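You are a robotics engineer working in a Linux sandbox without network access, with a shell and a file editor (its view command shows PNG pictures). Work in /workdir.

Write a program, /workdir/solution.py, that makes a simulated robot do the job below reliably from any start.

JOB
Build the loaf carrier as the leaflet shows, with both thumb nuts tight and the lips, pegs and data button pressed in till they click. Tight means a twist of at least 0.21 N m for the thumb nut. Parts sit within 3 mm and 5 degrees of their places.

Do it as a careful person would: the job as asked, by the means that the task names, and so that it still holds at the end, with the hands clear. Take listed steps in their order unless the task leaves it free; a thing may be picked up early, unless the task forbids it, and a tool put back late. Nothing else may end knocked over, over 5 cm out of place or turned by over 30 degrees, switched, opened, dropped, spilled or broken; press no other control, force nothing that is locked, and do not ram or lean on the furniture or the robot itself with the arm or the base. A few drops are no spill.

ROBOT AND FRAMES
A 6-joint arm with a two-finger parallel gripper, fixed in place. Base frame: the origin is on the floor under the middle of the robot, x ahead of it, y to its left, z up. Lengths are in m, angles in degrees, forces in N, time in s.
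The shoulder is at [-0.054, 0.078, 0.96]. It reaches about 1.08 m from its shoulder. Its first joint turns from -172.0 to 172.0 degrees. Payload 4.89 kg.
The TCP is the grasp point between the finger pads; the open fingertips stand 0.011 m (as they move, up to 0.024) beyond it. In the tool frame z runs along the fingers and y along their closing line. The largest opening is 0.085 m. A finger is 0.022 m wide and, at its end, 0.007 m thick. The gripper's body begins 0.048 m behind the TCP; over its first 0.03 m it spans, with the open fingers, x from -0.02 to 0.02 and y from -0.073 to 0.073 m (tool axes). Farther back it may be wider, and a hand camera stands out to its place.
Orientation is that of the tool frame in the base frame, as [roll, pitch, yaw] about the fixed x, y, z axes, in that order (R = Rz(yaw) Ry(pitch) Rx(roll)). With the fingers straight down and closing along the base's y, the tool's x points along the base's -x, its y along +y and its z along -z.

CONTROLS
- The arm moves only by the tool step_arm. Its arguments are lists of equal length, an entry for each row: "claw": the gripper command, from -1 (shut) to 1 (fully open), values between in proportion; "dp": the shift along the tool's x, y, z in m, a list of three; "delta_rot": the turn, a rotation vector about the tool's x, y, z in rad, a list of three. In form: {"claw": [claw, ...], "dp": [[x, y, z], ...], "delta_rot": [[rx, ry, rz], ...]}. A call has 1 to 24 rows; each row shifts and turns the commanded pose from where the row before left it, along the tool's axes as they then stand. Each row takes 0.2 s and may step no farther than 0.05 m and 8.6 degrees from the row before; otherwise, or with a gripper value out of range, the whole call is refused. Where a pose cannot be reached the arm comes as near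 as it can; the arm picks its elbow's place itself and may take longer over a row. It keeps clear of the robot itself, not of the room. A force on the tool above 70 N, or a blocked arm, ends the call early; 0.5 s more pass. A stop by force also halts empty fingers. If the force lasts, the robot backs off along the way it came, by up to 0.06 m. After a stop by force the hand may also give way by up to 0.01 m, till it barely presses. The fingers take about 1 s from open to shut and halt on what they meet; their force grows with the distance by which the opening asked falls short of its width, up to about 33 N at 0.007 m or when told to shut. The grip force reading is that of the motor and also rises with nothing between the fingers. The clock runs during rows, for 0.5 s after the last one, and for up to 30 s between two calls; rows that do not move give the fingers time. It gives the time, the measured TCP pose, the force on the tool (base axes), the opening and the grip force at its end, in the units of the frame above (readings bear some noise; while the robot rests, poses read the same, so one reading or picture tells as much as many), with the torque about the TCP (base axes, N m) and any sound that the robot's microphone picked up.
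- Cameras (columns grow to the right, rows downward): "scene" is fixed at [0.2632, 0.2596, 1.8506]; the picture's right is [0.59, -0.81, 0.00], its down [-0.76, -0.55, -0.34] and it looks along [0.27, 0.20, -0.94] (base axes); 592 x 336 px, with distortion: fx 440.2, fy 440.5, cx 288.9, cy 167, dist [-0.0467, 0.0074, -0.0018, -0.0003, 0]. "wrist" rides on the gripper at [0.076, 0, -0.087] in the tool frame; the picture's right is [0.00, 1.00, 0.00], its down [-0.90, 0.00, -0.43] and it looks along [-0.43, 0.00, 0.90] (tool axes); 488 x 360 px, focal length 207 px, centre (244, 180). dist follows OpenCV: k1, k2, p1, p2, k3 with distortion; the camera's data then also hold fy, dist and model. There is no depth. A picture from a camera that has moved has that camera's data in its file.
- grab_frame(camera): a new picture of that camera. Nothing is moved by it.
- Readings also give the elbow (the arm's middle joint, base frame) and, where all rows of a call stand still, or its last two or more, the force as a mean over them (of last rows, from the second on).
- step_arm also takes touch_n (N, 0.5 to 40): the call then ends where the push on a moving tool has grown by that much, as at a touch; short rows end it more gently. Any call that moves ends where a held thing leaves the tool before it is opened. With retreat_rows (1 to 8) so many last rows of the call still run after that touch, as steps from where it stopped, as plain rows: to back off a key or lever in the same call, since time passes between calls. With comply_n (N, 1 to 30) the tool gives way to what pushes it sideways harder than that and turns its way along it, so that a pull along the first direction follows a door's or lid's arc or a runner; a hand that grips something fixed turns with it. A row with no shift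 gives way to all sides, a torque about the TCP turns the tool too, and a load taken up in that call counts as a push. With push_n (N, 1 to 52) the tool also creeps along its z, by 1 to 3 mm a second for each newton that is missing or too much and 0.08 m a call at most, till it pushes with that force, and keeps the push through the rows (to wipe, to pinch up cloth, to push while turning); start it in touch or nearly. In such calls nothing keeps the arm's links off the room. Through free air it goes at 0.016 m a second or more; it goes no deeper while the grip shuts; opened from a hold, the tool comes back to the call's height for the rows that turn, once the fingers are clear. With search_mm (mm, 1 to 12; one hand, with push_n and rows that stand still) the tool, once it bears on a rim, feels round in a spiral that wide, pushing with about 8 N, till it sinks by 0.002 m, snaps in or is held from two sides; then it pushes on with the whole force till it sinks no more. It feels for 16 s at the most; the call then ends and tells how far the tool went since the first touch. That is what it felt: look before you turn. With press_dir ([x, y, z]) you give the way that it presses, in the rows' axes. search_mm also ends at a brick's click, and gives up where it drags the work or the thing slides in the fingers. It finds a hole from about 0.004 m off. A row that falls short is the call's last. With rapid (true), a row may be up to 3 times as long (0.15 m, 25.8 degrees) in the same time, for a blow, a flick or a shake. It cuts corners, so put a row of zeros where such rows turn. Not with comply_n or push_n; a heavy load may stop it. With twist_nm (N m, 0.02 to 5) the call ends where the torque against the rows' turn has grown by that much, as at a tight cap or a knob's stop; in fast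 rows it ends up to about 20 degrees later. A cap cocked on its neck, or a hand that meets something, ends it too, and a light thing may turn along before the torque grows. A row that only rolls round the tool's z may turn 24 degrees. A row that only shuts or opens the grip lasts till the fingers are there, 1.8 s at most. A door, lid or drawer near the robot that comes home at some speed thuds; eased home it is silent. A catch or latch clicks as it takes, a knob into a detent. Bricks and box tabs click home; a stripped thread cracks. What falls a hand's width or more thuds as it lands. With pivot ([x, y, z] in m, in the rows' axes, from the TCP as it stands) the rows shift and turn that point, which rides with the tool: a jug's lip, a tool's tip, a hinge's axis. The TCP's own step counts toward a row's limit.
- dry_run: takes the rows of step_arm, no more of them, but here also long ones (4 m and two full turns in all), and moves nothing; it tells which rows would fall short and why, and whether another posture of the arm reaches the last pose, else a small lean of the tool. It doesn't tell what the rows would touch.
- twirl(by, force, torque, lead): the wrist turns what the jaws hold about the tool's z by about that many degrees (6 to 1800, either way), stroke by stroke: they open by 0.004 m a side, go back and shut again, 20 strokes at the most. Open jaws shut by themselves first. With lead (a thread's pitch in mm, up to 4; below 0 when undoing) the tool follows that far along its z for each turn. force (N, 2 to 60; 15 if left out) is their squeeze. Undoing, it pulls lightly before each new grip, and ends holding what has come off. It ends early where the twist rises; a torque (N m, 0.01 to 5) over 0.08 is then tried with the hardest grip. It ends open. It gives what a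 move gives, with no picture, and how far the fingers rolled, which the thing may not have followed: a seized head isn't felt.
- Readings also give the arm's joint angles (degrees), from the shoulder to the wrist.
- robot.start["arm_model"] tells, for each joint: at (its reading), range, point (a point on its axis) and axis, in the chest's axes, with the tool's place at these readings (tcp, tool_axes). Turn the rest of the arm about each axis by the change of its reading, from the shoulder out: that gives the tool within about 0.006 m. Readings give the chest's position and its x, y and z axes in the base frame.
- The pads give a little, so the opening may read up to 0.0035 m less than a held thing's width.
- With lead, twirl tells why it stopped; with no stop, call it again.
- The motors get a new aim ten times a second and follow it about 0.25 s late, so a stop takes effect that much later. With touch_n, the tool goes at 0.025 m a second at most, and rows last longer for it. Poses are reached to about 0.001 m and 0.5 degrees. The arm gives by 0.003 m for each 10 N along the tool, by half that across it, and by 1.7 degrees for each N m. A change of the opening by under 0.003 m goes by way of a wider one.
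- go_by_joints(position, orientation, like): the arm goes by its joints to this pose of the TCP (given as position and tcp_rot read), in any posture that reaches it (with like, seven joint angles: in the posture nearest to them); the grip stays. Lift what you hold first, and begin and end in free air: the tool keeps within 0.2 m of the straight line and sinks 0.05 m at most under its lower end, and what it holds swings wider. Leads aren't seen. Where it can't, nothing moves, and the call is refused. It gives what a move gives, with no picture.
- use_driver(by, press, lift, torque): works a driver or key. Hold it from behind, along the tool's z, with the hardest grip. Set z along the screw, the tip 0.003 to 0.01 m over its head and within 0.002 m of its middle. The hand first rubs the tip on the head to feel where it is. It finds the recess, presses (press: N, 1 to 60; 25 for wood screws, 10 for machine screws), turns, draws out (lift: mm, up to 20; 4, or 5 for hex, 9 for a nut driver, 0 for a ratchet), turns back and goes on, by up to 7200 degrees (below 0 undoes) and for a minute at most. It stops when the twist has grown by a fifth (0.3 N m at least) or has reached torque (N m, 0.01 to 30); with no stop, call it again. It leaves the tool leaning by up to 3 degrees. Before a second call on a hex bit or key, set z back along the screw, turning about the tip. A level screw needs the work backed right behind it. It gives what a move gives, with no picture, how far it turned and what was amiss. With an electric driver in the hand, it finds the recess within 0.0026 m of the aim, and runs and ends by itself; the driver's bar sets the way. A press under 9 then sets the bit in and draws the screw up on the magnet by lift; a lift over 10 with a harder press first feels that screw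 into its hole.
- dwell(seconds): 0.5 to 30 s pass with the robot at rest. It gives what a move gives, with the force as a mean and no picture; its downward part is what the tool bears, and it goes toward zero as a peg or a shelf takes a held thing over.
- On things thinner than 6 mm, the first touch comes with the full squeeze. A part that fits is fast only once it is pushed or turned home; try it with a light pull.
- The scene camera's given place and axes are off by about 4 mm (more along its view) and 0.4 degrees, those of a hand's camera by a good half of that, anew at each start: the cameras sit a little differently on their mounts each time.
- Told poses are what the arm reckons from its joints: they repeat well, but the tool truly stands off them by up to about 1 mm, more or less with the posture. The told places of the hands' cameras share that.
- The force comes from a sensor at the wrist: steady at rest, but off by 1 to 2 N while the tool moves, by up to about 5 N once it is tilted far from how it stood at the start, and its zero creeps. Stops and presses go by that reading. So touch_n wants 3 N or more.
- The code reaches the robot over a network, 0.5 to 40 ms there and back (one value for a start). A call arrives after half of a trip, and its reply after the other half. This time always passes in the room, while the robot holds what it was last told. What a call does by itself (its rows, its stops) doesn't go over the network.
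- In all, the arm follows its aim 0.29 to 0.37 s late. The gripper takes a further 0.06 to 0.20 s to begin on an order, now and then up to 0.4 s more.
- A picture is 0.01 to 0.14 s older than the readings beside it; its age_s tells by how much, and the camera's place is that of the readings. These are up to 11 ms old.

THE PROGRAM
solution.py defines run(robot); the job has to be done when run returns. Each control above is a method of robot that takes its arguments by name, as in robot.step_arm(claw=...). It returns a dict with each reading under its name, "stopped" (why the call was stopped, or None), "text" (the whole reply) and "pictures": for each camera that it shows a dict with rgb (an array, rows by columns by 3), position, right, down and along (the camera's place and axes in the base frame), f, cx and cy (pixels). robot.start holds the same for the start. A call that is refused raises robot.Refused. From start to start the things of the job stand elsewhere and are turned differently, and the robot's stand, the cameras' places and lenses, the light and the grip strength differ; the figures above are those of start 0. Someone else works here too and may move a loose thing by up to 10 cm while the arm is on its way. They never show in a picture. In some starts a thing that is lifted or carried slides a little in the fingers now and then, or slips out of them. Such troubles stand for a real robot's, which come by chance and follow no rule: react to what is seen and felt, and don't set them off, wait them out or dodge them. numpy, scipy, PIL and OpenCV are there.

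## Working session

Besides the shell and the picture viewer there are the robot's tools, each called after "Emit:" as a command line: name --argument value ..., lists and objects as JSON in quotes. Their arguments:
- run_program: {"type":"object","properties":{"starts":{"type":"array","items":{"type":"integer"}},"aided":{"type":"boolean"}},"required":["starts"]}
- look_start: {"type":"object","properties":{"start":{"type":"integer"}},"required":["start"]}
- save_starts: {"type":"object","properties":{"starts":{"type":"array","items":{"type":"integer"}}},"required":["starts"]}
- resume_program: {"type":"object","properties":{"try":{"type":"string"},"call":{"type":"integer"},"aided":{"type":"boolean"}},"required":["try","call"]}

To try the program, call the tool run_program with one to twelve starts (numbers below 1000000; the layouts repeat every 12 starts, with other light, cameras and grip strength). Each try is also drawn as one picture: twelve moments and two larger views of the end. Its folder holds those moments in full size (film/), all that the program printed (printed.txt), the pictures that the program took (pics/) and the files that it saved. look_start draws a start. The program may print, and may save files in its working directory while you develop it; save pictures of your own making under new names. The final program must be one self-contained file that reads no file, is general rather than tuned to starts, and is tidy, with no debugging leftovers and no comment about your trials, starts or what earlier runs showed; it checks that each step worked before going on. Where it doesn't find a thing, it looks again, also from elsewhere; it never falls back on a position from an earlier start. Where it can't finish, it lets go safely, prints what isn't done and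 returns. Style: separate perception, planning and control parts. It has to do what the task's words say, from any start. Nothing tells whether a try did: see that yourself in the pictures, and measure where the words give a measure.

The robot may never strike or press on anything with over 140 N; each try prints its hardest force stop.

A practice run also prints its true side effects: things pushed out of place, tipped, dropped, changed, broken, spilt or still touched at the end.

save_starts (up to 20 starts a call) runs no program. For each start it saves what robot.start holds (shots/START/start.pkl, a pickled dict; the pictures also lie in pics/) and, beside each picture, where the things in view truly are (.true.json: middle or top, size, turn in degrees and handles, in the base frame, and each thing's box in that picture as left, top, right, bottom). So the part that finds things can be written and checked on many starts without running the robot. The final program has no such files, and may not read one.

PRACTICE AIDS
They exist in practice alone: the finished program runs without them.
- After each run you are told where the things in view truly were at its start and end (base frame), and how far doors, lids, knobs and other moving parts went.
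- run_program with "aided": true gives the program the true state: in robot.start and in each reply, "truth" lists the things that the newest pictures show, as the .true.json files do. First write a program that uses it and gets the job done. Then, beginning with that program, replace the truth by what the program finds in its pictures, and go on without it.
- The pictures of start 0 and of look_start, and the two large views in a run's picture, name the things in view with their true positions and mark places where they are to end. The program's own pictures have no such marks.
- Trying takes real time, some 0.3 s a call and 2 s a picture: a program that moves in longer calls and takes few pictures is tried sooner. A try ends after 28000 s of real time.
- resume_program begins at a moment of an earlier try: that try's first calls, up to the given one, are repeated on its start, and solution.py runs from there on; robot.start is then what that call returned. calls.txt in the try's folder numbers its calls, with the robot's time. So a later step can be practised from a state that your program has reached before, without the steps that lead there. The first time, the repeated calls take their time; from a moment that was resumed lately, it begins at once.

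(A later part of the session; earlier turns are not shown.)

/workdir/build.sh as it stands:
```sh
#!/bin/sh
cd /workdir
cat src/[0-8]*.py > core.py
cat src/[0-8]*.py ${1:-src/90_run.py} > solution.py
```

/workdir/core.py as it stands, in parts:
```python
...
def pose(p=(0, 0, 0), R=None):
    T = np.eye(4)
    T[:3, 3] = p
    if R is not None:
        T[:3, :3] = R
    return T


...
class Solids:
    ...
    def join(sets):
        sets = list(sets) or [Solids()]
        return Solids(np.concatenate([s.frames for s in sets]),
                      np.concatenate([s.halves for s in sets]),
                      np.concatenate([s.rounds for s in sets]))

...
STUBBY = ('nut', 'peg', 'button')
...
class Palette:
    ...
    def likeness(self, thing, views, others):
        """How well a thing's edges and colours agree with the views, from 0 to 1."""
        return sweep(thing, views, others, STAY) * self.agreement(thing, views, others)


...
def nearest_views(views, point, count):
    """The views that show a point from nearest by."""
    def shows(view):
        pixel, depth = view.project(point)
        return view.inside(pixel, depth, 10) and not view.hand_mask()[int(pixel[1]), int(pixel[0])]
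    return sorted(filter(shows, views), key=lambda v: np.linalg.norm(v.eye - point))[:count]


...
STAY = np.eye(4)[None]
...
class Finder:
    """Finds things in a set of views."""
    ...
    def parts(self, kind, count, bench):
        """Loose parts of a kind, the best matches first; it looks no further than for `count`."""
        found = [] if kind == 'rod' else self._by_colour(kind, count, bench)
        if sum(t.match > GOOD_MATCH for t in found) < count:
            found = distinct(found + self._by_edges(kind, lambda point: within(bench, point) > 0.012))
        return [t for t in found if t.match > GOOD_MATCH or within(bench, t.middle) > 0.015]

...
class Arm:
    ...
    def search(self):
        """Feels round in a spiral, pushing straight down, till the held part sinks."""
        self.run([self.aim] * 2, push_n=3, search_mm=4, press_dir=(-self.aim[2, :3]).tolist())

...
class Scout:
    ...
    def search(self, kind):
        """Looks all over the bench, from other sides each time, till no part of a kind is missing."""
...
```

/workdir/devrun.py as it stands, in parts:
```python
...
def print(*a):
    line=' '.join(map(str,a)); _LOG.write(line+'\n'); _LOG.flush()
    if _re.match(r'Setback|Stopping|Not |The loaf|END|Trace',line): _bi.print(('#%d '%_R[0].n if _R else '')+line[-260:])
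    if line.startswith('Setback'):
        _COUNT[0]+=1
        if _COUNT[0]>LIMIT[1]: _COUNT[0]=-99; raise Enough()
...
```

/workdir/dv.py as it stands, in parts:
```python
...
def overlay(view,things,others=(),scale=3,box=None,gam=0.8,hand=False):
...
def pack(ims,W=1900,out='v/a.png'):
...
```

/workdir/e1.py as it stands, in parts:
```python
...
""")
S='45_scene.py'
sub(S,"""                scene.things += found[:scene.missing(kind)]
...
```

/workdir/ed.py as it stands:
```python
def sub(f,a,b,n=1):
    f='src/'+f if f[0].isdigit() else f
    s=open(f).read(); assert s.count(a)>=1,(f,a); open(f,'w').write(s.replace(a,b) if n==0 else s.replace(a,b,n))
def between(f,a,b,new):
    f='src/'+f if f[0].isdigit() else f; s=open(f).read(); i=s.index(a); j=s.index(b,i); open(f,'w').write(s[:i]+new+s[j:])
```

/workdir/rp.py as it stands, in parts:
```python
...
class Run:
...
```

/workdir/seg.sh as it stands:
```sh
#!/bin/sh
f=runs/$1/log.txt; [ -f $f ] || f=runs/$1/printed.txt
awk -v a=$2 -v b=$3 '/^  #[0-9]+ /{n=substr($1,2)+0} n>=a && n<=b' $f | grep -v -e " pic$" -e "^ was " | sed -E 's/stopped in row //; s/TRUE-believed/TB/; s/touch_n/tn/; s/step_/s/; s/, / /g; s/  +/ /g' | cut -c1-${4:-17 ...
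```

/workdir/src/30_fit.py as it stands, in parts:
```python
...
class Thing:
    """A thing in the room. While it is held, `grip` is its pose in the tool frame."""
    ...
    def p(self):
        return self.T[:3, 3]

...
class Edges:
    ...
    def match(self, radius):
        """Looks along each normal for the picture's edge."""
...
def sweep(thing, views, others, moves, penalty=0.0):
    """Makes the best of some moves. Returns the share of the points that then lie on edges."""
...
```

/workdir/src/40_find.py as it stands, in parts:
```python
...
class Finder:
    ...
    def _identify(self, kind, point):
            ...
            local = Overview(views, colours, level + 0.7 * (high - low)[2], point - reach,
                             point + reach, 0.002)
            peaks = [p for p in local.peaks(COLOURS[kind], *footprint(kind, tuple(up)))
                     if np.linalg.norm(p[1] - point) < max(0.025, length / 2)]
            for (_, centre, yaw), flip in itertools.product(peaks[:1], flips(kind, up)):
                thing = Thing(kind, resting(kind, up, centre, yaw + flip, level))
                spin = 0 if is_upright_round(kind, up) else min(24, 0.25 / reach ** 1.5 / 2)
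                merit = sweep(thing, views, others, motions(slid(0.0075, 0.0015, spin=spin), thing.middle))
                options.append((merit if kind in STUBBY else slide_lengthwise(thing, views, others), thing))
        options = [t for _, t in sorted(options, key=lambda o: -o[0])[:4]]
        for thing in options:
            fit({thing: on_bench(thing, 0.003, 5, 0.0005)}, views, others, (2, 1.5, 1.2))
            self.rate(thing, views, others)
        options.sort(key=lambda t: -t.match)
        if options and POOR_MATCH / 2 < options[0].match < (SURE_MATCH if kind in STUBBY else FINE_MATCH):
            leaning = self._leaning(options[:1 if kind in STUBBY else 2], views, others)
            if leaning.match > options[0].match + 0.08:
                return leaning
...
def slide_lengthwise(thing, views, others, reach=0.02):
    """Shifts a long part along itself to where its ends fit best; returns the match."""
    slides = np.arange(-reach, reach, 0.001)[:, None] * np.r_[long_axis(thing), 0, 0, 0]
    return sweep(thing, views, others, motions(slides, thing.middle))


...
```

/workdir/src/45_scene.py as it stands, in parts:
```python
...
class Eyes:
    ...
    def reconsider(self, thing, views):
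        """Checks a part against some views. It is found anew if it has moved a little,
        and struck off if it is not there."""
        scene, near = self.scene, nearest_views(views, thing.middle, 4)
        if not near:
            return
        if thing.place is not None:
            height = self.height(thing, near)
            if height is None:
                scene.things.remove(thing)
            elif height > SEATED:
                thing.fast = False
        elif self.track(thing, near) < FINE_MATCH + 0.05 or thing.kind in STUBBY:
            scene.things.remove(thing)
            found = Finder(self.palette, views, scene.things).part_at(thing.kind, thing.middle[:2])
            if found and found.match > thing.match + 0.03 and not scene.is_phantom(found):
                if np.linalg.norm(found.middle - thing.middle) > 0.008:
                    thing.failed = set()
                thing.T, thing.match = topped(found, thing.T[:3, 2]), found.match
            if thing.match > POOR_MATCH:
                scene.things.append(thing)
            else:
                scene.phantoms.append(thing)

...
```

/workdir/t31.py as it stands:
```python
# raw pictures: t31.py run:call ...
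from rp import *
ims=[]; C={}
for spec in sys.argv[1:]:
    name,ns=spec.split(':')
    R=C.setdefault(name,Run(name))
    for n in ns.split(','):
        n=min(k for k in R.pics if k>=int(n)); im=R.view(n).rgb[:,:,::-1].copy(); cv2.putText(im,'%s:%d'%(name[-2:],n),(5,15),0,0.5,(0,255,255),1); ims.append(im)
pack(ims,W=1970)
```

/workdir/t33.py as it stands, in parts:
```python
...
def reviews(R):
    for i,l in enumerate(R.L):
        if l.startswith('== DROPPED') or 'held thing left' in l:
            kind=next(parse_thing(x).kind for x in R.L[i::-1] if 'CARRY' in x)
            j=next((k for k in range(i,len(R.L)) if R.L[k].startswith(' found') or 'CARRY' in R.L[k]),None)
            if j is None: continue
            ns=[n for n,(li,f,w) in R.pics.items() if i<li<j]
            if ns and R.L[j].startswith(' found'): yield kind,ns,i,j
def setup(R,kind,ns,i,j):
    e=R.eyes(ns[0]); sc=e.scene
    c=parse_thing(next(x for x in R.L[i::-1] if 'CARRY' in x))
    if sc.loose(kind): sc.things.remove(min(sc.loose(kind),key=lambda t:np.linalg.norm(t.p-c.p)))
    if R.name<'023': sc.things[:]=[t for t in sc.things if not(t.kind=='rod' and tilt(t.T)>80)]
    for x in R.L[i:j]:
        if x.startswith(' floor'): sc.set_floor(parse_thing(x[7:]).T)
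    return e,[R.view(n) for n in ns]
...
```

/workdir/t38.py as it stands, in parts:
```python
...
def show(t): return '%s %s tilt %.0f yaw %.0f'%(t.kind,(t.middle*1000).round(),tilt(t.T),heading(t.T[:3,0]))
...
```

```bash
cd /workdir; cat > t51.py <<'E'
from rp import *
from t33 import reviews, setup
import time
R=Run('032_start221'); ims=[]
for kind,ns,i,j in reviews(R):
    if kind!='rail': continue
    e,V=setup(R,kind,ns,i,j); t0=time.time()
    f=Finder(e.palette,V,e.scene.things); out=f.parts(kind,1,e.scene.bench)
    print(ns,[(show(t)) for t in out],time.time()-t0)
    for t in out[:1]:
        for dy in (-0.064,-0.032,0,0.032):
            u=Thing('rail',t.T@pose((0,dy,0)))
            near=nearest_views(V,u.middle,5)
            print(dy,'%.3f'%sweep(u,near,e.scene.things,STAY),'%.3f'%e.palette.likeness(u,near,e.scene.things),'%.3f'%e.palette.likeness(u,V,e.scene.things))
    ims+=[overlay(v,out,e.scene.things,scale=1) for v in V[:4]]
pack(ims,W=1970)
E
python t51.py; sed -n 135,322p src/30_fit.py
```

```text
[332, 334, 336, 338, 340, 342, 344] ['rail [468.  458.8 752.1] [0.   0.   3.39] m 0.71'] 3.5635759830474854
-0.064 0.766 0.766 0.698
-0.032 0.906 0.906 0.905
0 0.714 0.714 0.687
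0.032 0.671 0.671 0.671
[387, 389, 391, 393, 395, 397, 399] [] 29.501814365386963
        T, eye = thing.pose_in(view), view.eye
        local, tangents, inward = thing.shape.outline(apply(inverse(T), eye))
        points = apply(T, local)
        pixels, depth = view.project(points)
        keep = np.flatnonzero(view.inside(pixels, depth))
        if len(keep) and thing.shape is not PADS:
            nearer = points[keep] + 0.0012 * unit(eye - points[keep])
            blockers = [thing.solids(view).grown(-0.0002)]
            blockers += [o.solids(view).grown(0.0003) for o in others if o is not thing]
            blockers.append(view.hand(with_palm=thing.grip is None).grown(0.0012))
            keep = keep[~Solids.join(blockers).hide(eye, nearer)]
        points, pixels = points[keep], pixels[keep]
        along = view.project(points + 1e-4 * tangents[keep] @ T[:3, :3].T)[0] - pixels
        self.normals = unit(along)[:, ::-1] * (1, -1)
        into = view.project(points + 1e-4 * inward[keep] @ T[:3, :3].T)[0] - pixels
        self.dark_side = np.sign((into * self.normals).sum(axis=1)) * inward[keep].any(axis=1)
        self.local, self.pixels = local[keep], pixels
        self.weight = self._distinctness(pixels)
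        if thing.focus is not None:
            self.weight *= 3 / (1 + (np.maximum(thing.focus.distance(points), 0) / 0.035) ** 2)
        if thing.grip is not None and thing.shape is not PADS:
            self.weight *= 0.4 + 1.6 * self.normals[:, 1] ** 2      # a slide moves the cross edges

    def _distinctness(self, pixels):
        """Edges with a parallel one close beside them blur together and count little."""
        weight = np.ones(len(pixels))
        if len(pixels) > 1:
            i, j = cKDTree(pixels).query_pairs(5.0, output_type='ndarray').T
            across = np.abs(((pixels[i] - pixels[j]) * self.normals[i]).sum(axis=1))
            parallel = np.abs((self.normals[i] * self.normals[j]).sum(axis=1)) > 0.97
            close = parallel & (across > 0.5) & (across < 2.8)
            close &= (self.dark_side[i] == 0) | (self.dark_side[j] == 0)
            weight[i[close]] = weight[j[close]] = 0.15
        return weight

    def __len__(self):
        return len(self.local)

    def strength(self, pixels):
        """Edge strength at pixels (..., point, 2), zero where the edge runs another way."""
        across, along = self.view.slopes(pixels, self.normals)
        size = np.sqrt((across ** 2).mean(axis=-1))
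        wrong = self.dark_side * across.mean(axis=-1) > 0
        return np.where(wrong | (np.sqrt((along ** 2).mean(axis=-1)) > 0.9 * size), 0, size)

    def scores(self, poses):
        """For each pose of the thing, how many of the points lie on edges of the picture."""
        points = self.local @ poses[:, :3, :3].transpose(0, 2, 1) + poses[:, None, :3, 3]
        s = self.strength(self.view.project(points)[0])
        return (np.maximum(s - 0.8, 0) / (s + 2.5)) @ self.weight

    def match(self, radius):
        """Looks along each normal for the picture's edge."""
        pixels = self.view.project(apply(self.thing.pose_in(self.view), self.local))[0]
        steps = np.arange(-radius - 0.5, radius + 0.51, 0.5)
        s = self.strength(pixels + steps[:, None, None] * self.normals)
        peak = (s[1:-1] >= s[:-2]) & (s[1:-1] > s[2:]) & (s[1:-1] > 1.5)
        merit = peak * np.sqrt(s[1:-1]) * np.exp(-(steps[1:-1, None] / radius) ** 2)
        k, n = merit.argmax(axis=0) + 1, np.arange(len(self))
        a, b, c = s[k - 1, n], s[k, n], s[k + 1, n]
        offset = steps[k] + 0.25 * np.clip((a - c) / np.minimum(a - 2 * b + c, -1e-6), -1, 1)
        self.target = pixels + offset[:, None] * self.normals
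        self.found = merit.max(axis=0) > 0
        self.trust = self.found * self.weight * np.minimum(b / 8, 1) ** 2
        self.offset = offset

    def equations(self):
        """Residuals (pixels) and their slopes by the thing's pose and by the camera's."""
        view, T = self.view, self.thing.pose_in(self.view)
        points = apply(T, self.local)
        q = apply(inverse(view.camera), points)
        xy = q[:, :2] / q[:, 2:]
        residual = ((view.centre + view.f * xy - self.target) * self.normals).sum(axis=1)
        d = np.column_stack([self.normals, -(self.normals * xy).sum(axis=1)]) * view.f / q[:, 2:]
        d_local = d @ view.camera[:3, :3].T @ T[:3, :3]
        return (residual, np.hstack([d_local, np.cross(self.local, d_local)]),
                -np.hstack([d, np.cross(q, d)]))


def nudged(T, step):
    return T @ pose(step[:3], Rotation.from_rotvec(step[3:]).as_matrix())


def difference(T0, T):
    D = inverse(T0) @ T
    return np.r_[D[:3, 3], Rotation.from_matrix(D[:3, :3]).as_rotvec()]


def freedom(shift, angle, axes=None, pivot=(0, 0, 0)):
    """Prior information on a pose: how far (m, degrees) it may move along and about
    some axes through a pivot, both given in the thing's own frame."""
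    sigma = np.r_[np.broadcast_to(shift, 3), np.radians(np.broadcast_to(angle, 3))]
    A = np.eye(3) if axes is None else np.asarray(axes).T
    to_axes = np.block([[A, -A @ np.cross(np.eye(3), pivot)], [np.zeros((3, 3)), A]])
    scaled = to_axes / np.maximum(sigma, 1e-6)[:, None]
    return scaled.T @ scaled


def on_bench(thing, shift=0.02, spin=20.0, rise=0.0, tilt=0.0):
    """Prior for a thing that can slide and spin on a level surface."""
    return freedom((shift, shift, rise), (tilt, tilt, spin), axes=thing.T[:3, :3].T,
                   pivot=apply(inverse(thing.T), thing.middle))


EDGE_NOISE = 0.8        # pixels; generous, as neighbouring points err alike


def fit(priors, views, others=(), radii=(5, 3, 2, 1.5), mount=None):
    """Moves the things in `priors` till their edges lie on those in the views.
    With `mount` the camera's seat is fitted too."""
    things = list(priors)
    slot = {t: slice(6 * i, 6 * i + 6) for i, t in enumerate(things)}
    n = 6 * len(things) + 6
    seat = slice(n - 6, n)
    state = lambda t: t.T if t.grip is None else t.grip
    first = {t: state(t) for t in things}
    everything = list(dict.fromkeys([*others, *things]))
    for round_, radius in enumerate(radii):
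        if round_ % 2 == 0:
            edges = [Edges(t, v, everything) for v in views for t in things]
            edges = [e for e in edges if len(e)]
        for e in edges:
            e.match(radius)
        for _ in range(3):
            H, g = np.zeros((n, n)), np.zeros(n)
            for t in things:
                H[slot[t], slot[t]] = priors[t]
                g[slot[t]] = priors[t] @ difference(first[t], state(t))
            H[seat, seat] = freedom(0.003, 0.4) if mount else np.eye(6)
            if mount:
                g[seat] = H[seat, seat] @ difference(np.eye(4), mount.error)
            for e in edges:
                residual, by_thing, by_camera = e.equations()
                w = e.trust / (1 + (residual / (0.3 * radius)) ** 2) / EDGE_NOISE ** 2
                J = np.hstack([by_thing, by_camera * bool(mount)])
                index = np.r_[slot[e.thing], seat]
                H[np.ix_(index, index)] += J.T @ (w[:, None] * J)
                g[index] += J.T @ (w * residual)
            step = -np.linalg.solve(H, g)
            for t in things:
                if t.grip is None:
                    t.T = nudged(t.T, step[slot[t]])
                else:
                    t.grip = nudged(t.grip, step[slot[t]])
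            if mount:
                mount.error = nudged(mount.error, step[seat])


def grid(*spans):
    """All combinations of offsets, from (reach, step) for each of the six coordinates."""
    ticks = [np.arange(-round(reach / step), round(reach / step) + 1) * step if reach else [0.0]
             for reach, step in spans]
    return np.array(list(itertools.product(*ticks)))


def motions(offsets, pivot):
    """Rigid motions about a pivot, from rows of shifts (m) and rotation vectors (degrees)."""
    M = np.tile(np.eye(4), (len(offsets), 1, 1))
    M[:, :3, :3] = Rotation.from_rotvec(np.radians(offsets[:, 3:])).as_matrix()
    M[:, :3, 3] = pivot + offsets[:, :3] - M[:, :3, :3] @ pivot
    return M


def scores(thing, views, others, moves):
    """How many of a thing's edge points lie on edges after each of some moves (given in the
    tool frame if it is held), and how many points there are."""
    total, count = np.zeros(len(moves)), 0.0
    for view in views:
        edges = Edges(thing, view, others)
        if len(edges):
            poses = moves @ thing.T if thing.grip is None else view.tool @ moves @ thing.grip
            total += np.concatenate([edges.scores(part) for part in
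                                     np.array_split(poses, len(poses) * len(edges) // 200000 + 1)])
            count += edges.weight.sum()
    return total, max(count, 1.0)


def sweep(thing, views, others, moves, penalty=0.0):
    """Makes the best of some moves. Returns the share of the points that then lie on edges."""
    total, count = scores(thing, views, others, moves)
    best = np.argmax(total - penalty)
    if thing.grip is None:
        thing.T = moves[best] @ thing.T
    else:
        thing.grip = moves[best] @ thing.grip
    return total[best] / count
```

```bash
cd /workdir; sed -n 1,124p src/40_find.py; sed -n 140,176p src/40_find.py
```

```text
# ======================================================================
# Perception, part 2: finding things by their colours and outlines
# ======================================================================

UNKNOWN, GREEN, LIGHT, GREY, DARK, RED, YELLOW, BLUE, OTHER, EXPLAINED = range(10)
COLOURS = {'floor': [LIGHT], 'rail': [LIGHT, BLUE], 'rod rack': [GREY], 'leaflet': [LIGHT],
           'plate rack': [GREY], 'rest': [GREY, DARK], 'lip': [LIGHT],
           'divider': [BLUE], 'end plate': [LIGHT], 'rod': [GREY, DARK, LIGHT, OTHER],
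           'nut': [DARK], 'peg': [RED], 'button': [YELLOW]}

# Spots that tell which way up a part lies: (spot, a point beside it, normal, whether they differ).
MARKS = {'lip': [((x, y, z), (x, 0.7 * y, z), unit((x, 0, z - 0.008)), x == 0) for y in (-PIN_Y, PIN_Y)
                 for x, z in ((0, 0), (0, 0.016), (-0.007, 0.008), (0.007, 0.008))],
         'nut': [mark for x in (-0.006, 0.006) for mark in
                 (((x, 0, 0), (2.1 * x, 0, NUT_BOSS), -Z, True),
                  ((1.2 * x, 0, NUT_HEIGHT), (2 * x, 0, NUT_HEIGHT), Z, False))]}


def shades(view):
    """Red over green, blue over green, and green itself, all as logarithms."""
    red, green, blue = cv2.split(np.log(cv2.GaussianBlur(view.rgb.astype(np.float32), (0, 0), 0.8) + 4))
    return np.dstack([red - green, blue - green, green])


class Palette:
    """Names the colours of pixels, taking the bench's green as the reference."""

    def __init__(self, views):
        values = np.vstack([shades(v)[~v.hand_mask()][::7] for v in views])
        self.bench = np.median(values[(values[:, 0] < -0.08) & (values[:, 1] < -0.04)], axis=0)

    def of(self, view):
        if view.colours is None:
            red, blue, light = np.moveaxis(shades(view) - self.bench, 2, 0)
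            neutral = np.hypot(red - 0.27, blue - 0.13) < 0.15
            view.colours = np.select(
                [view.hand_mask(), np.hypot(red, blue) < 0.13, neutral & (light > 0.16),
                 neutral & (light > -0.38), neutral, (blue < -0.3) & (red > 0.2), red > 0.6,
                 blue > 0.3], [UNKNOWN, GREEN, LIGHT, GREY, DARK, YELLOW, RED, BLUE],
                OTHER).astype(np.uint8)
        return view.colours

    def at(self, view, points, blockers):
        """The colours at some points; UNKNOWN for those that are hidden."""
        pixels, depth = view.project(points)
        keep = view.inside(pixels, depth)
        keep[keep] = ~blockers.hide(view.eye, points[keep])
        found = np.full(len(points), UNKNOWN)
        found[keep] = self.of(view)[tuple(np.round(pixels[keep]).astype(int).T[::-1])]
        return found

    def agreement(self, thing, views, others):
        """How well the colours on a thing are the ones that it should have, from 0 to 1."""
        blockers = Solids.join(o.solids() for o in others if o is not thing)
        skin = apply(thing.T, thing.shape.skin[::len(thing.shape.skin) // 400 + 1])
        own, colours = thing.solids(), COLOURS[thing.kind]
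        in_shade = (own.distance(skin + 0.002 * Z) < 0.001) & (LIGHT in colours)
        right = shown = 0
        for view in views:
            facing_eye = ~own.grown(-0.0005).hide(view.eye, skin)
            found = self.at(view, (skin + 0.15 * (thing.middle - skin))[facing_eye], blockers)
            right += (np.isin(found, colours) | (in_shade[facing_eye] & (found == GREY))).sum()
            shown += (found != UNKNOWN).sum()
        wrong = seen = 0
        for view, (*pair, normal, differ) in itertools.product(views, MARKS.get(thing.kind, ())):
            pair = apply(thing.T, pair)
            if (angle_between(thing.T[:3, :3] @ normal, view.eye - pair[0]) < 50
                    and self.at(view, pair, blockers).all()):
                a, b = np.log(sample(view.rgb, view.project(pair)[0]) + 4.0)
                seen += 1
                wrong += (np.abs(a - b).max() > 0.25) != differ
        return min(right / max(shown, 15) / 0.7, 1) * (1 - 0.4 * wrong / (seen + 1))

    def likeness(self, thing, views, others):
        """How well a thing's edges and colours agree with the views, from 0 to 1."""
        return sweep(thing, views, others, STAY) * self.agreement(thing, views, others)


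LOW = BENCH_Z + PLATE       # most things on the bench have their top near this height


class Leftovers:
    """What a view shows that the known things do not account for: straight edges and colours."""

    def __init__(self, palette, view, known):
        self.view, colours = view, palette.of(view)
        solids = [t.solids(view) for t in known]
        slots = view.cover(Solids.join(slot_solids(t.kind, t.T, 0.001) for t in known))
        streaked = Solids.join(s.subset(s.rounds | (t.kind in ('leaflet', 'rail', 'rest')))
                               for t, s in zip(known, solids))
        self.lines = self._stray_lines(known, slots | view.cover(streaked.grown(0.001)) | view.hand_mask())
        self.colours = np.where(slots & (colours == DARK), EXPLAINED, colours)
        stray = self.distance_to_lines < 0.004 * view.f / max(view.eye[2] - LOW, 0.05)
        for thing, own in zip(known, solids):
            alike = (np.isin(colours, COLOURS[thing.kind]) & ~stray) | (thing.kind == 'leaflet')
            own = own.grown(0.004 if thing.kind == 'leaflet' else 0.0025)
            tall = own.frames[:, 2, 3] > LOW + 0.015
            self.colours[view.cover(own.subset(~tall)) & alike] = EXPLAINED
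            self.colours[view.cover(own.subset(tall)) & alike] = UNKNOWN

    def _stray_lines(self, known, masked):
        """Line segments as pairs of pixels, without the masked ones and the known things' edges."""
        view = self.view
        lines = cv2.createLineSegmentDetector().detect(cv2.split(view.rgb)[0])[0]
        lines = np.reshape([] if lines is None else lines, (-1, 2, 2))
        lines = lines[np.linalg.norm(lines[:, 1] - lines[:, 0], axis=1) > 14]
        along = lines[:, 1:] - lines[:, :1]
        points = lines[:, :1] + np.linspace(0.1, 0.9, 7)[:, None] * along
        taken = sample(masked.astype(np.uint8), points, cv2.INTER_NEAREST) > 0
        for edges in filter(len, (Edges(thing, view, ()) for thing in known)):
            far, near = cKDTree(edges.pixels).query(points, k=[1, 2, 3], distance_upper_bound=8)
            near = np.minimum(near, len(edges) - 1)
            normals, offsets = edges.normals[near], points[:, :, None] - edges.pixels[near]
            parallel = np.abs((normals * unit(along)[:, :, None]).sum(axis=-1)) < 0.15
            taken |= ((far < 8) & parallel & (np.abs((normals * offsets).sum(axis=-1)) < 2)).any(axis=-1)
        return lines[taken.mean(axis=1) < 0.6]

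    @cached_property
    def distance_to_lines(self):
        blank = np.ones(self.view.rgb.shape[:2], np.uint8)
        cv2.polylines(blank, np.round(self.lines).astype(np.int32), False, 0)
        return cv2.distanceTransform(blank, cv2.DIST_L2, 3)

    def on_lines(self, points, blur):
        a, b = (self.view.on_level(pixel, heights) for pixel in line)
        ends = np.stack(np.broadcast_arrays(a[:, None], b[None]), 2).reshape(-1, 2, 3)
        length = np.linalg.norm(ends[:, 1] - ends[:, 0], axis=1)
        ends = ends[(length > 0.025) & (length < 0.135)]
        across = radius * unit(np.cross(ends[:, 1] - ends[:, 0], ends[:, 0] - self.view.eye))
        return np.vstack([ends + across[:, None], ends - across[:, None]]) if radius else ends


class Overview:
    """What several views show of a level plane, seen from above."""

    def __init__(self, views, colours, level, low, high, cell):
        self.low, self.cell = np.array(low, float), cell
        self.size = tuple(np.ceil((np.array(high) - low) / cell).astype(int))
        points = np.dstack([self.place(np.moveaxis(np.indices(self.size), 0, 2)),
                            np.full(self.size, level)])
        self.votes = np.zeros((EXPLAINED + 1,) + self.size, np.float32)
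        for view, picture in zip(views, colours):
            pixels, depth = view.project(points)
            seen = np.nonzero(view.inside(pixels, depth))
            column, row = np.round(pixels[seen]).astype(int).T
            weight = (0.3 / np.linalg.norm(points[seen] - view.eye, axis=1)) ** 3
            self.votes[(picture[row, column],) + seen] += weight
        self.seen = self.votes[UNKNOWN + 1:].sum(axis=0)

    def place(self, index):
        return self.low + self.cell * np.asarray(index)

    def share(self, colours):
        return self.votes[colours].sum(axis=0) / (self.seen + 0.02)

    def bench(self):
        """The outline of the largest green area."""
        green = ndimage.binary_opening(self.share([GREEN]) > 0.5, iterations=2)
        labels, _ = ndimage.label(green)
        largest = labels == np.bincount(labels[green]).argmax()
        return cv2.convexHull(self.place(np.argwhere(largest)).astype(np.float32))
```

```bash
cd /workdir; python t31.py 032_start221:387,389,391,393,395,397,399 2>&1 | tail -1; ls runs/032_start221/film | head -20
```

```text
00_0s.png
01_39s.png
02_105s.png
03_133s.png
04_188s.png
05_236s.png
06_331s.png
07_417s.png
08_573s.png
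09_716s.png
10_967s.png
11_1060s.png
```

View /workdir/v/a.png

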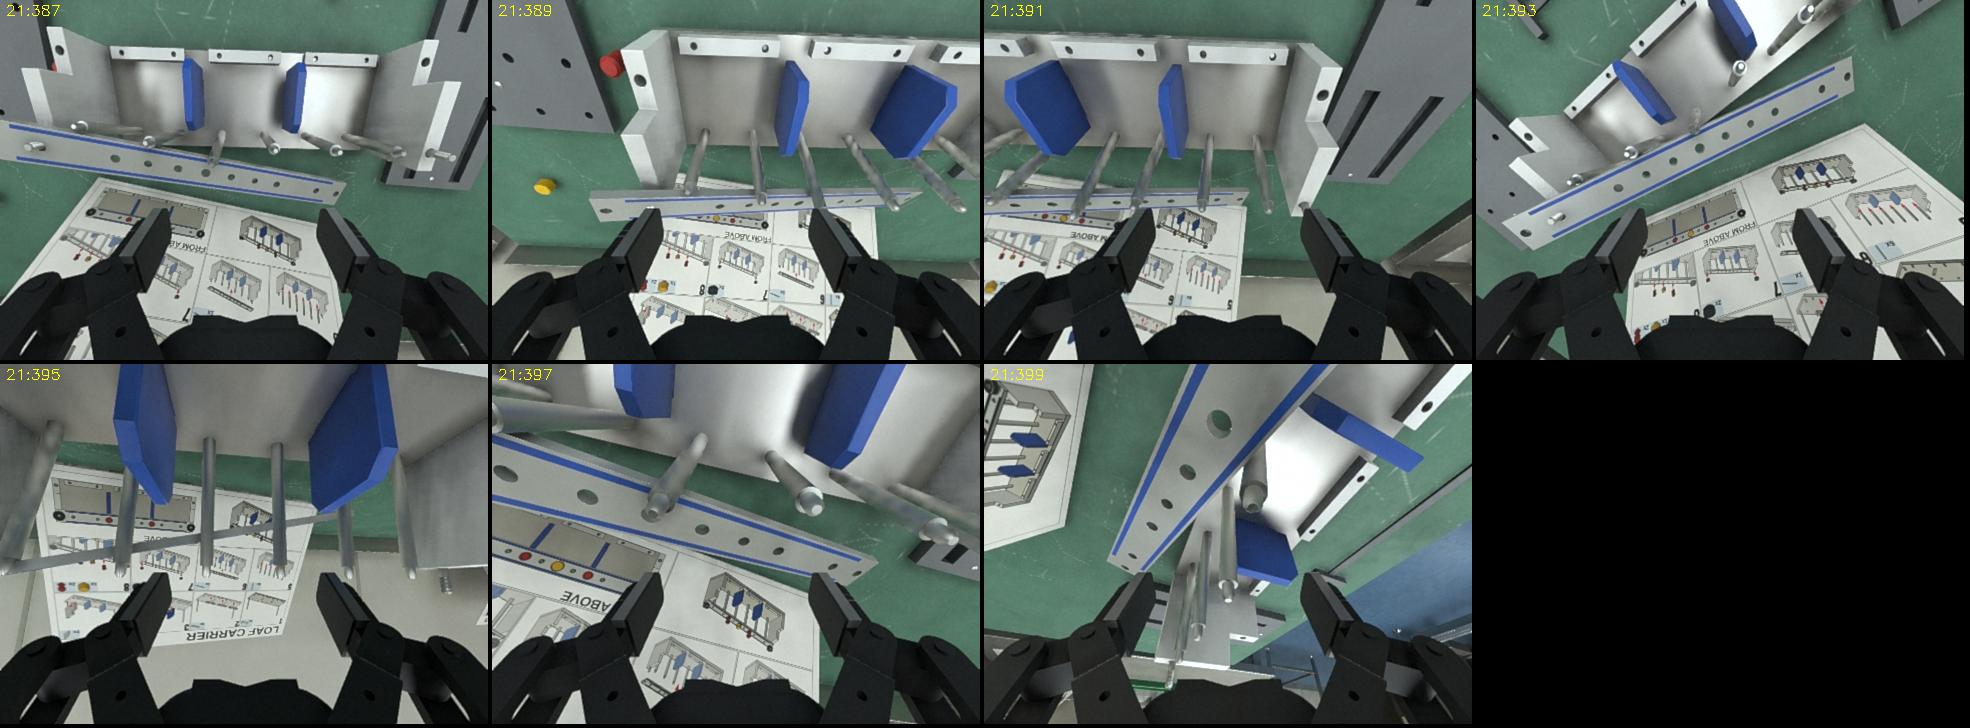

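```bash
cd /workdir; python - <<'E'
from ed import *
sub('40_find.py','''                options.append((merit if kind in STUBBY else slide_lengthwise(thing, views, others), thing))
''','''                if kind not in STUBBY:      # the rail's holes repeat, so it is slid past several
                    merit = slide_lengthwise(thing, views, others, max(0.02, length / 4))
                options.append((merit, thing))
''')
sub('45_scene.py',"or thing.kind in STUBBY:\n            scene.things.remove(thing)","or thing.kind in STUBBY + ('rail',):\n            scene.things.remove(thing)")
E
./build.sh devrun.py; python t51.py | head -3
cat x3.py | head -40
cat > t52.py <<'E'
import glob,re,numpy as np
def nums(s): return np.array(re.findall(r'-?\d+\.?\d*',s),float)
LEN={'rod':119,'divider':78,'end plate':110,'lip':15,'rail':18,'nut':20,'peg':25,'button':20}
rows=[]
for f in sorted(glob.glob('runs/0[2-3]*/log.txt')):
    L=open(f).read().split('\n')
    for i,l in enumerate(L):
        if l.startswith('== DROPPED') or ('held thing left' in l and not any(x.startswith('== DROPPED') for x in L[max(0,i-3):i+3])):
            c=next((x for x in L[i::-1] if 'CARRY' in x),None)
            if not c: continue
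            kind=re.search(r'CARRY (lip|divider|end plate|rod|rail|nut|peg|button)',c).group(1)
            pl=next(x for x in L[i::-1] if re.match(r'  #\d+ t\d+ step',x)); p=nums(re.search(r'\[(.*?)\]',pl).group(1))
            land=None
            for x in L[i+1:]:
                if x.startswith(' found'):
                    m=re.search(kind+r' \[(.*?)\] \[(.*?)\] m(\S+)',x)
                    if m and float(m.group(3))>0.45: land=nums(m.group(1)); break
                if x.startswith('== DROPPED') or 'held thing left' in x and L.index(x)>i+3: break
            rows.append((kind,p[2]-LEN[kind]-740,None if land is None else np.linalg.norm(land[:2]-p[:2]),f[5:17],p))
for k in LEN:
    r=sorted([x for x in rows if x[0]==k],key=lambda x:x[1])
    print(k,len(r),' '.join('%d:%s'%(x[1],'LOST' if x[2] is None else '%d'%x[2]) for x in r))
E
python t52.py
```

```text
[332, 334, 336, 338, 340, 342, 344] ['rail [469.8 426.6 752. ] [-0.    0.    3.38] m 0.91'] 3.597381353378296
-0.064 0.791 0.791 0.712
-0.032 0.768 0.768 0.701
# forced drops
LIMIT[:]=[2100,30]
def run(robot):
    rng=np.random.default_rng(int(robot.start['pictures']['wrist']['rgb'].sum()))
    plan=list(PLAN)+list(rng.choice(['nut','button','peg'],2,replace=False))+list(rng.choice(['divider','end plate','rail'],1,replace=False)); job=[None]
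    follow=Arm.follow
    def f(arm,path):
        t=job[0].hand.load
        if t is None or t.kind not in plan or len(path)<15: return follow(arm,path)
        if t.kind in('rod','lip') and len(job[0].scene.free_places(t.kind))>plan.count(t.kind) and rng.random()<0.5: return follow(arm,path)
        plan.remove(t.kind)
        rows=arm._thinned(path,0.045); k=int(rng.integers(2,min(len(rows),8)+1)); rows=(rows+rows[-1:]*3)[:k+2]
        a=arm._rows(rows); a['claw'][-3:]=[float(np.clip(2*(arm.opening+0.02)/FULL_OPENING-1,-1,1))]*3
        arm._read(arm.robot.step_arm(**a)); arm.aim=rows[-1]
        print('== DROPPED',t.kind,(rows[-1][:3,3]*1000).round(),k,len(rows))
        arm.run([arm.aim]*5)
    Arm.follow=f
    def tighten(h,nut): nut.fast=True; nut.place=shifted(nut.place,0.0*Z); h.arm.set_opening(NUT_OPENING); h.back_off()
    Hand.tighten=tighten
    def what(j):
        job[0]=j; j.scout.survey()
        for kind in PLACES:
            try: j.mount([kind],inspect=kind=='rod')
            except Impasse as e:
                print('Stopping: skip',e)
                if kind in('end plate','rail'): return
                for p in j.scene.free_places(kind): PLACES[kind].remove(next(q for q in PLACES[kind] if np.allclose(q,p[:3,3])))
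                j.scene.things[:]=[t for t in j.scene.things if not(t.kind==kind and t.place is None and t.grip is None)]
            if kind=='lip': j.persist(j.bring_floor_near,6)
    main(robot,what)
PLAN=['rod','rod','lip']
rod 30 36:195 37:LOST 68:4 79:102 81:289 85:73 94:72 104:53 126:268 128:92 151:424 157:340 162:273 162:126 168:99 174:100 182:962 183:342 184:142 185:9 186:142 190:155 192:27 195:83 195:32 196:111 198:634 199:63 212:406 223:167
divider 18 -44:LOST -43:LOST 82:105 82:53 83:91 84:67 85:133 85:121 85:LOST 87:110 90:LOST 91:127 91:115 91:120 93:67 106:112 112:75 127:LOST
end plate 9 121:107 139:64 168:527 170:46 183:82 190:443 204:LOST 205:36 210:69
lip 21 44:LOST 44:LOST 44:LOST 44:LOST 58:35 59:38 61:43 82:103 85:8 86:101 86:100 87:61 88:82 91:99 94:87 134:0 178:42 198:402 205:68 205:72 208:89
rail 8 145:78 155:57 201:138 203:76 226:LOST 229:102 240:86 242:LOST
nut 17 13:LOST 30:1 37:32 58:26 118:131 154:35 160:120 178:74 182:LOST 188:0 188:0 193:164 201:90 205:31 213:17 223:167 229:LOST
peg 10 48:16 75:197 103:47 137:52 149:66 168:125 181:37 196:69 219:LOST 228:137
button 9 114:157 136:68 140:260 153:61 159:88 175:16 182:2 202:51 219:14
```

```bash
cd /workdir; ./seg.sh 032_start217 40 62 170; echo ......; ./seg.sh 032_start220 336 362 170
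```

```text
 #40 t108 s11 [876.5 54.7 864.7] [-180.0 6.0 160.4] F[-0.3 -0.1 0.0] T[0.0 -0.01 -0.01] w85.1 
 #42 t112 s15 [855.7 107.3 865.8] [-179.8 7.0 -119.8] F[0.5 -0.1 -0.5] T[0.02 0.05 0.0] w85.1 
 track peg [836.3 72.6 768. ] [ 180. 0. -178.] m0.42 TRUE none
 reconsidered True peg [819. 67. 749.6] [-17.3 90. 0. ] m0.51 TRUE none (2.9s)
== t112 #43 CARRY lip [622.6 502.6 740.1] [0. 0. 2.4] m0.80 -> floor cost 0.2 lean 0 open 30
 #44 t120 s20 [622.5 501.8 812.8] [-180.0 0.0 -87.9] F[0.6 0.1 -0.1] T[-0.01 0.08 0.0] w30.4 
 track lip [622.7 502.8 740.1] [ 0. -0. -177.5] m0.92 TB [-0.7 -0.8 -0.1] yaw -87.0 tilt 0
 #46 t121 s2 [622.7 502. 802.1] [-180.0 0.0 -87.9] F[-0.2 -0.1 0.2] T[0.02 -0.02 -0.01] w30.4 
 #47 t123 s7 tn=8 [623.1 502.4 768. ] [-180.0 0.0 -87.9] F[0.2 -0.3 0.0] T[0.06 0.04 -0.01] w30.4 
 #48 t124 s1 [623.1 502.4 768. ] [-180.0 0.0 -87.4] F[0.3 -0.1 0.2] T[0.03 0.07 0.0] w0.0 
 #49 t126 s1 [623.1 502.4 768. ] [-180.0 0.0 -87.4] F[0.6 -0.2 0.2] T[0.03 0.08 0.0] w30.8 
 #50 t128 s6 [622.9 502.1 812.3] [-180.0 0.0 -87.4] F[0.5 0.2 -0.7] T[-0.01 0.07 -0.03] w30.8 
Setback: the lip is not between the fingers.
== t128 #50 REVIEW [623. 503. 768.]
 #51 t133 s21 [681.5 471.2 972.8] [-180.0 -6.1 151.6] F[0.1 0.2 -1.1] T[0.0 0.04 -0.02] w85.1 
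 #53 t136 s12 [604. 497.4 873.2] [179.8 42.2 -163.6] F[0.5 -0.3 -0.3] T[0.06 0.02 0.02] w85.1 
 #55 t139 s8 [655.8 532.5 874.1] [180.0 5.8 -138.4] F[0.7 -0.3 -0.6] T[0.05 0.1 0.0] w85.1 
 #57 t142 s12 [612.8 520.3 881.7] [-179.9 19.1 -58.4] F[0.8 -0.4 -1.4] T[0.13 0.15 0.01] w85.1 
 track rail [554.3 375.7 752. ] [0. 0. 0.] m0.93 TB [ 0.7 -0.7 0. ] yaw -90.0 tilt 0
 reconsidered True rail [554.3 375.7 752. ] [0. 0. 0.] m0.93 TB [ 0.7 -0.7 0. ] yaw -90.0 tilt 0
 track lip [619.6 503.3 740.1] [ 0. 0. -175.3] m0.03 TB [-6.6 78.7 -0.1] yaw -85.0 tilt 0
 reconsidered True lip [613.5 582.4 739.4] [ 0.3 -1.9 5. ] m0.88 TB [-0.2 -0.4 0.6] yaw -85.0 tilt 0 (7.7s)
 found 
== t142 #58 CARRY lip [613.5 582.4 739.4] [ 0.3 -1.9 5. ] m0.88 -> floor cost 0.3 lean 0 open 30
 #59 t152 s8 [611.4 582. 811.4] [-178.1 0.2 -85.0] F[0.1 -0.4 0.0] T[0.06 0.03 0.0] w30.4 
 track lip [614. 582.9 739.4] [ -0.3 1.9 -175.4] m0.91 TB [-0.7 -0.8 0.6] yaw -85.0 tilt 0
 #61 t153 s2 [612.3 581.9 800.4] [-178.1 0.2 -85.5] F[0.4 0.2 -0.5] T[-0.01 0.06 -0.02] w30.4 
 #62 t155 s7 tn=8 [612.8 583. 766.2] [-178.1 0.2 -85.5] F[0.0 0.0 -0.1] T[0.0 0.02 0.01] w30.4 
......
 #336 t603 s6 [770.8 357. 936.7] [180.0 -0.6 -84.2] F[0.1 0.0 -1.7] T[-0.02 0.03 -0.01] w47.7 
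 floor 0.82 floor [724.6 352.4 756.5] [0. 0. 5.9] m0.00 TB [ 1.4 -0.3 -0. ] yaw -84.0 tilt 0
 height -0.6 rail [770.4 357.1 872.5] [0. 0. 5.9] m0.88 TB [ 0.6 -1.1 0.5] yaw -84.0 tilt 0
== t603 #337 CARRY nut [513.5 208.8 740.1] [ 0. -0. -4.2] m0.75 -> floor cost 0.0 lean 0 open 48
 #338 t607 s15 [513.7 208.3 815.3] [179.9 0.2 -154.2] F[0.5 0.0 -0.5] T[-0.02 0.08 0.0] w47.7 
 track nut [513.6 208.7 740.1] [-0. 0. 25.8] m0.78 TB [ 306.4 -271.7 -0.6] yaw 0.0 tilt 0
 #340 t608 s2 [513.3 208.3 804.3] [179.9 0.1 -154.2] F[0.1 0.0 -1.1] T[0.01 0.04 0.01] w47.7 
 #341 t610 s7 tn=8 [514. 208.3 769.7] [179.9 0.1 -154.2] F[0.0 0.1 -0.9] T[-0.03 0.01 -0.01] w47.7 
 #342 t612 s1 [514. 208.3 769.8] [179.9 0.2 -154.2] F[-0.5 0.4 -0.8] T[-0.08 -0.07 0.0] w0.0 
 #343 t613 s1 [514. 208.3 769.8] [179.9 0.2 -154.2] F[0.0 0.1 -0.9] T[-0.04 0.01 0.01] w47.7 
 #344 t615 s6 [514. 208.2 815. ] [179.9 0.2 -154.2] F[0.0 0.3 -1.2] T[-0.05 0.02 0.0] w47.7 
Setback: the nut is not between the fingers.
== t615 #344 REVIEW [514. 209. 771.]
 #345 t619 s15 [536.1 146.5 976.2] [-179.8 -5.9 109.5] F[0.2 0.7 -1.3] T[-0.09 0.05 -0.01] w85.2 
 #347 t622 s11 [496.4 217.2 877.4] [-179.8 42.0 154.8] F[-1.4 -1.5 -1.0] T[0.12 -0.2 0.17] w85.2 
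 #349 t625 s8 [559.2 209.2 878.1] [-179.8 5.8 179.5] F[-1.3 0.2 -1.2] T[-0.05 -0.17 -0.02] w85.2 
 #351 t628 s13 [517.6 228.7 885.2] [179.9 18.8 -100.2] F[0.5 0.8 -1.0] T[-0.08 0.1 0.0] w85.2 
 track nut [514.6 209.7 740.1] [ 0. 0. 25.8] m0.00 TB [ 305.4 -272.7 -0.6] yaw 0.0 tilt 0
 reconsidered False nut [514.6 209.7 740.1] [ 0. 0. 25.8] m0.00 TB [ 305.4 -272.7 -0.6] yaw 0.0 tilt 0
 height None nut [790.6 162.1 880.5] [0. 0. 5.9] m0.00 TB [ 29.4 -225.1 -141. ] yaw 0.0 tilt 0
 found nut [502.7 130.7 739.3] [ 0. -0. -0.8] m0.70 (1.9s)
 #353 t636 s21 [542.5 78.1 955. ] [-179.8 -5.7 126.4] F[0.4 0.3 -1.0] T[-0.05 0.08 -0.02] w85.2 
 #355 t639 s11 [507.1 130.8 857.1] [-179.8 29.9 171.3] F[-0.9 -0.7 -1.0] T[0.09 -0.14 0.03] w85.2 
 #357 t641 s8 [546.7 144.5 856.1] [-179.9 5.8 -163.8] F[-0.6 -0.1 -0.6] T[0.01 -0.05 0.0] w85.2 
 #359 t645 s14 [500.8 150.7 863.5] [179.9 18.8 -83.8] F[0.4 0.9 -0.9] T[-0.09 0.09 0.02] w85.2 
 track nut [503. 130.9 739.4] [-0. 0. -0.8] m0.73 TB [ 317. -193.9 0.1] yaw 0.0 tilt 0
 reconsidered True nut [503. 130.9 739.4] [-0. 0. -0.8] m0.73 TB [ 317. -193.9 0.1] yaw 0.0 tilt 0 (1.8s)
== t645 #360 CARRY nut [503. 130.9 739.4] [-0. 0. -0.8] m0.73 -> floor cost 0.1 lean 0 open 48
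 #361 t650 s13 [503.5 131.2 815.2] [179.9 -0.2 -150.9] F[-0.3 -0.2 -0.7] T[0.01 -0.01 -0.03] w48.3 
 track nut [503.2 131.1 739.4] [-0. 0. 29.2] m0.77 TB [ 316.8 -194.1 0.1] yaw 0.0 tilt 0
```

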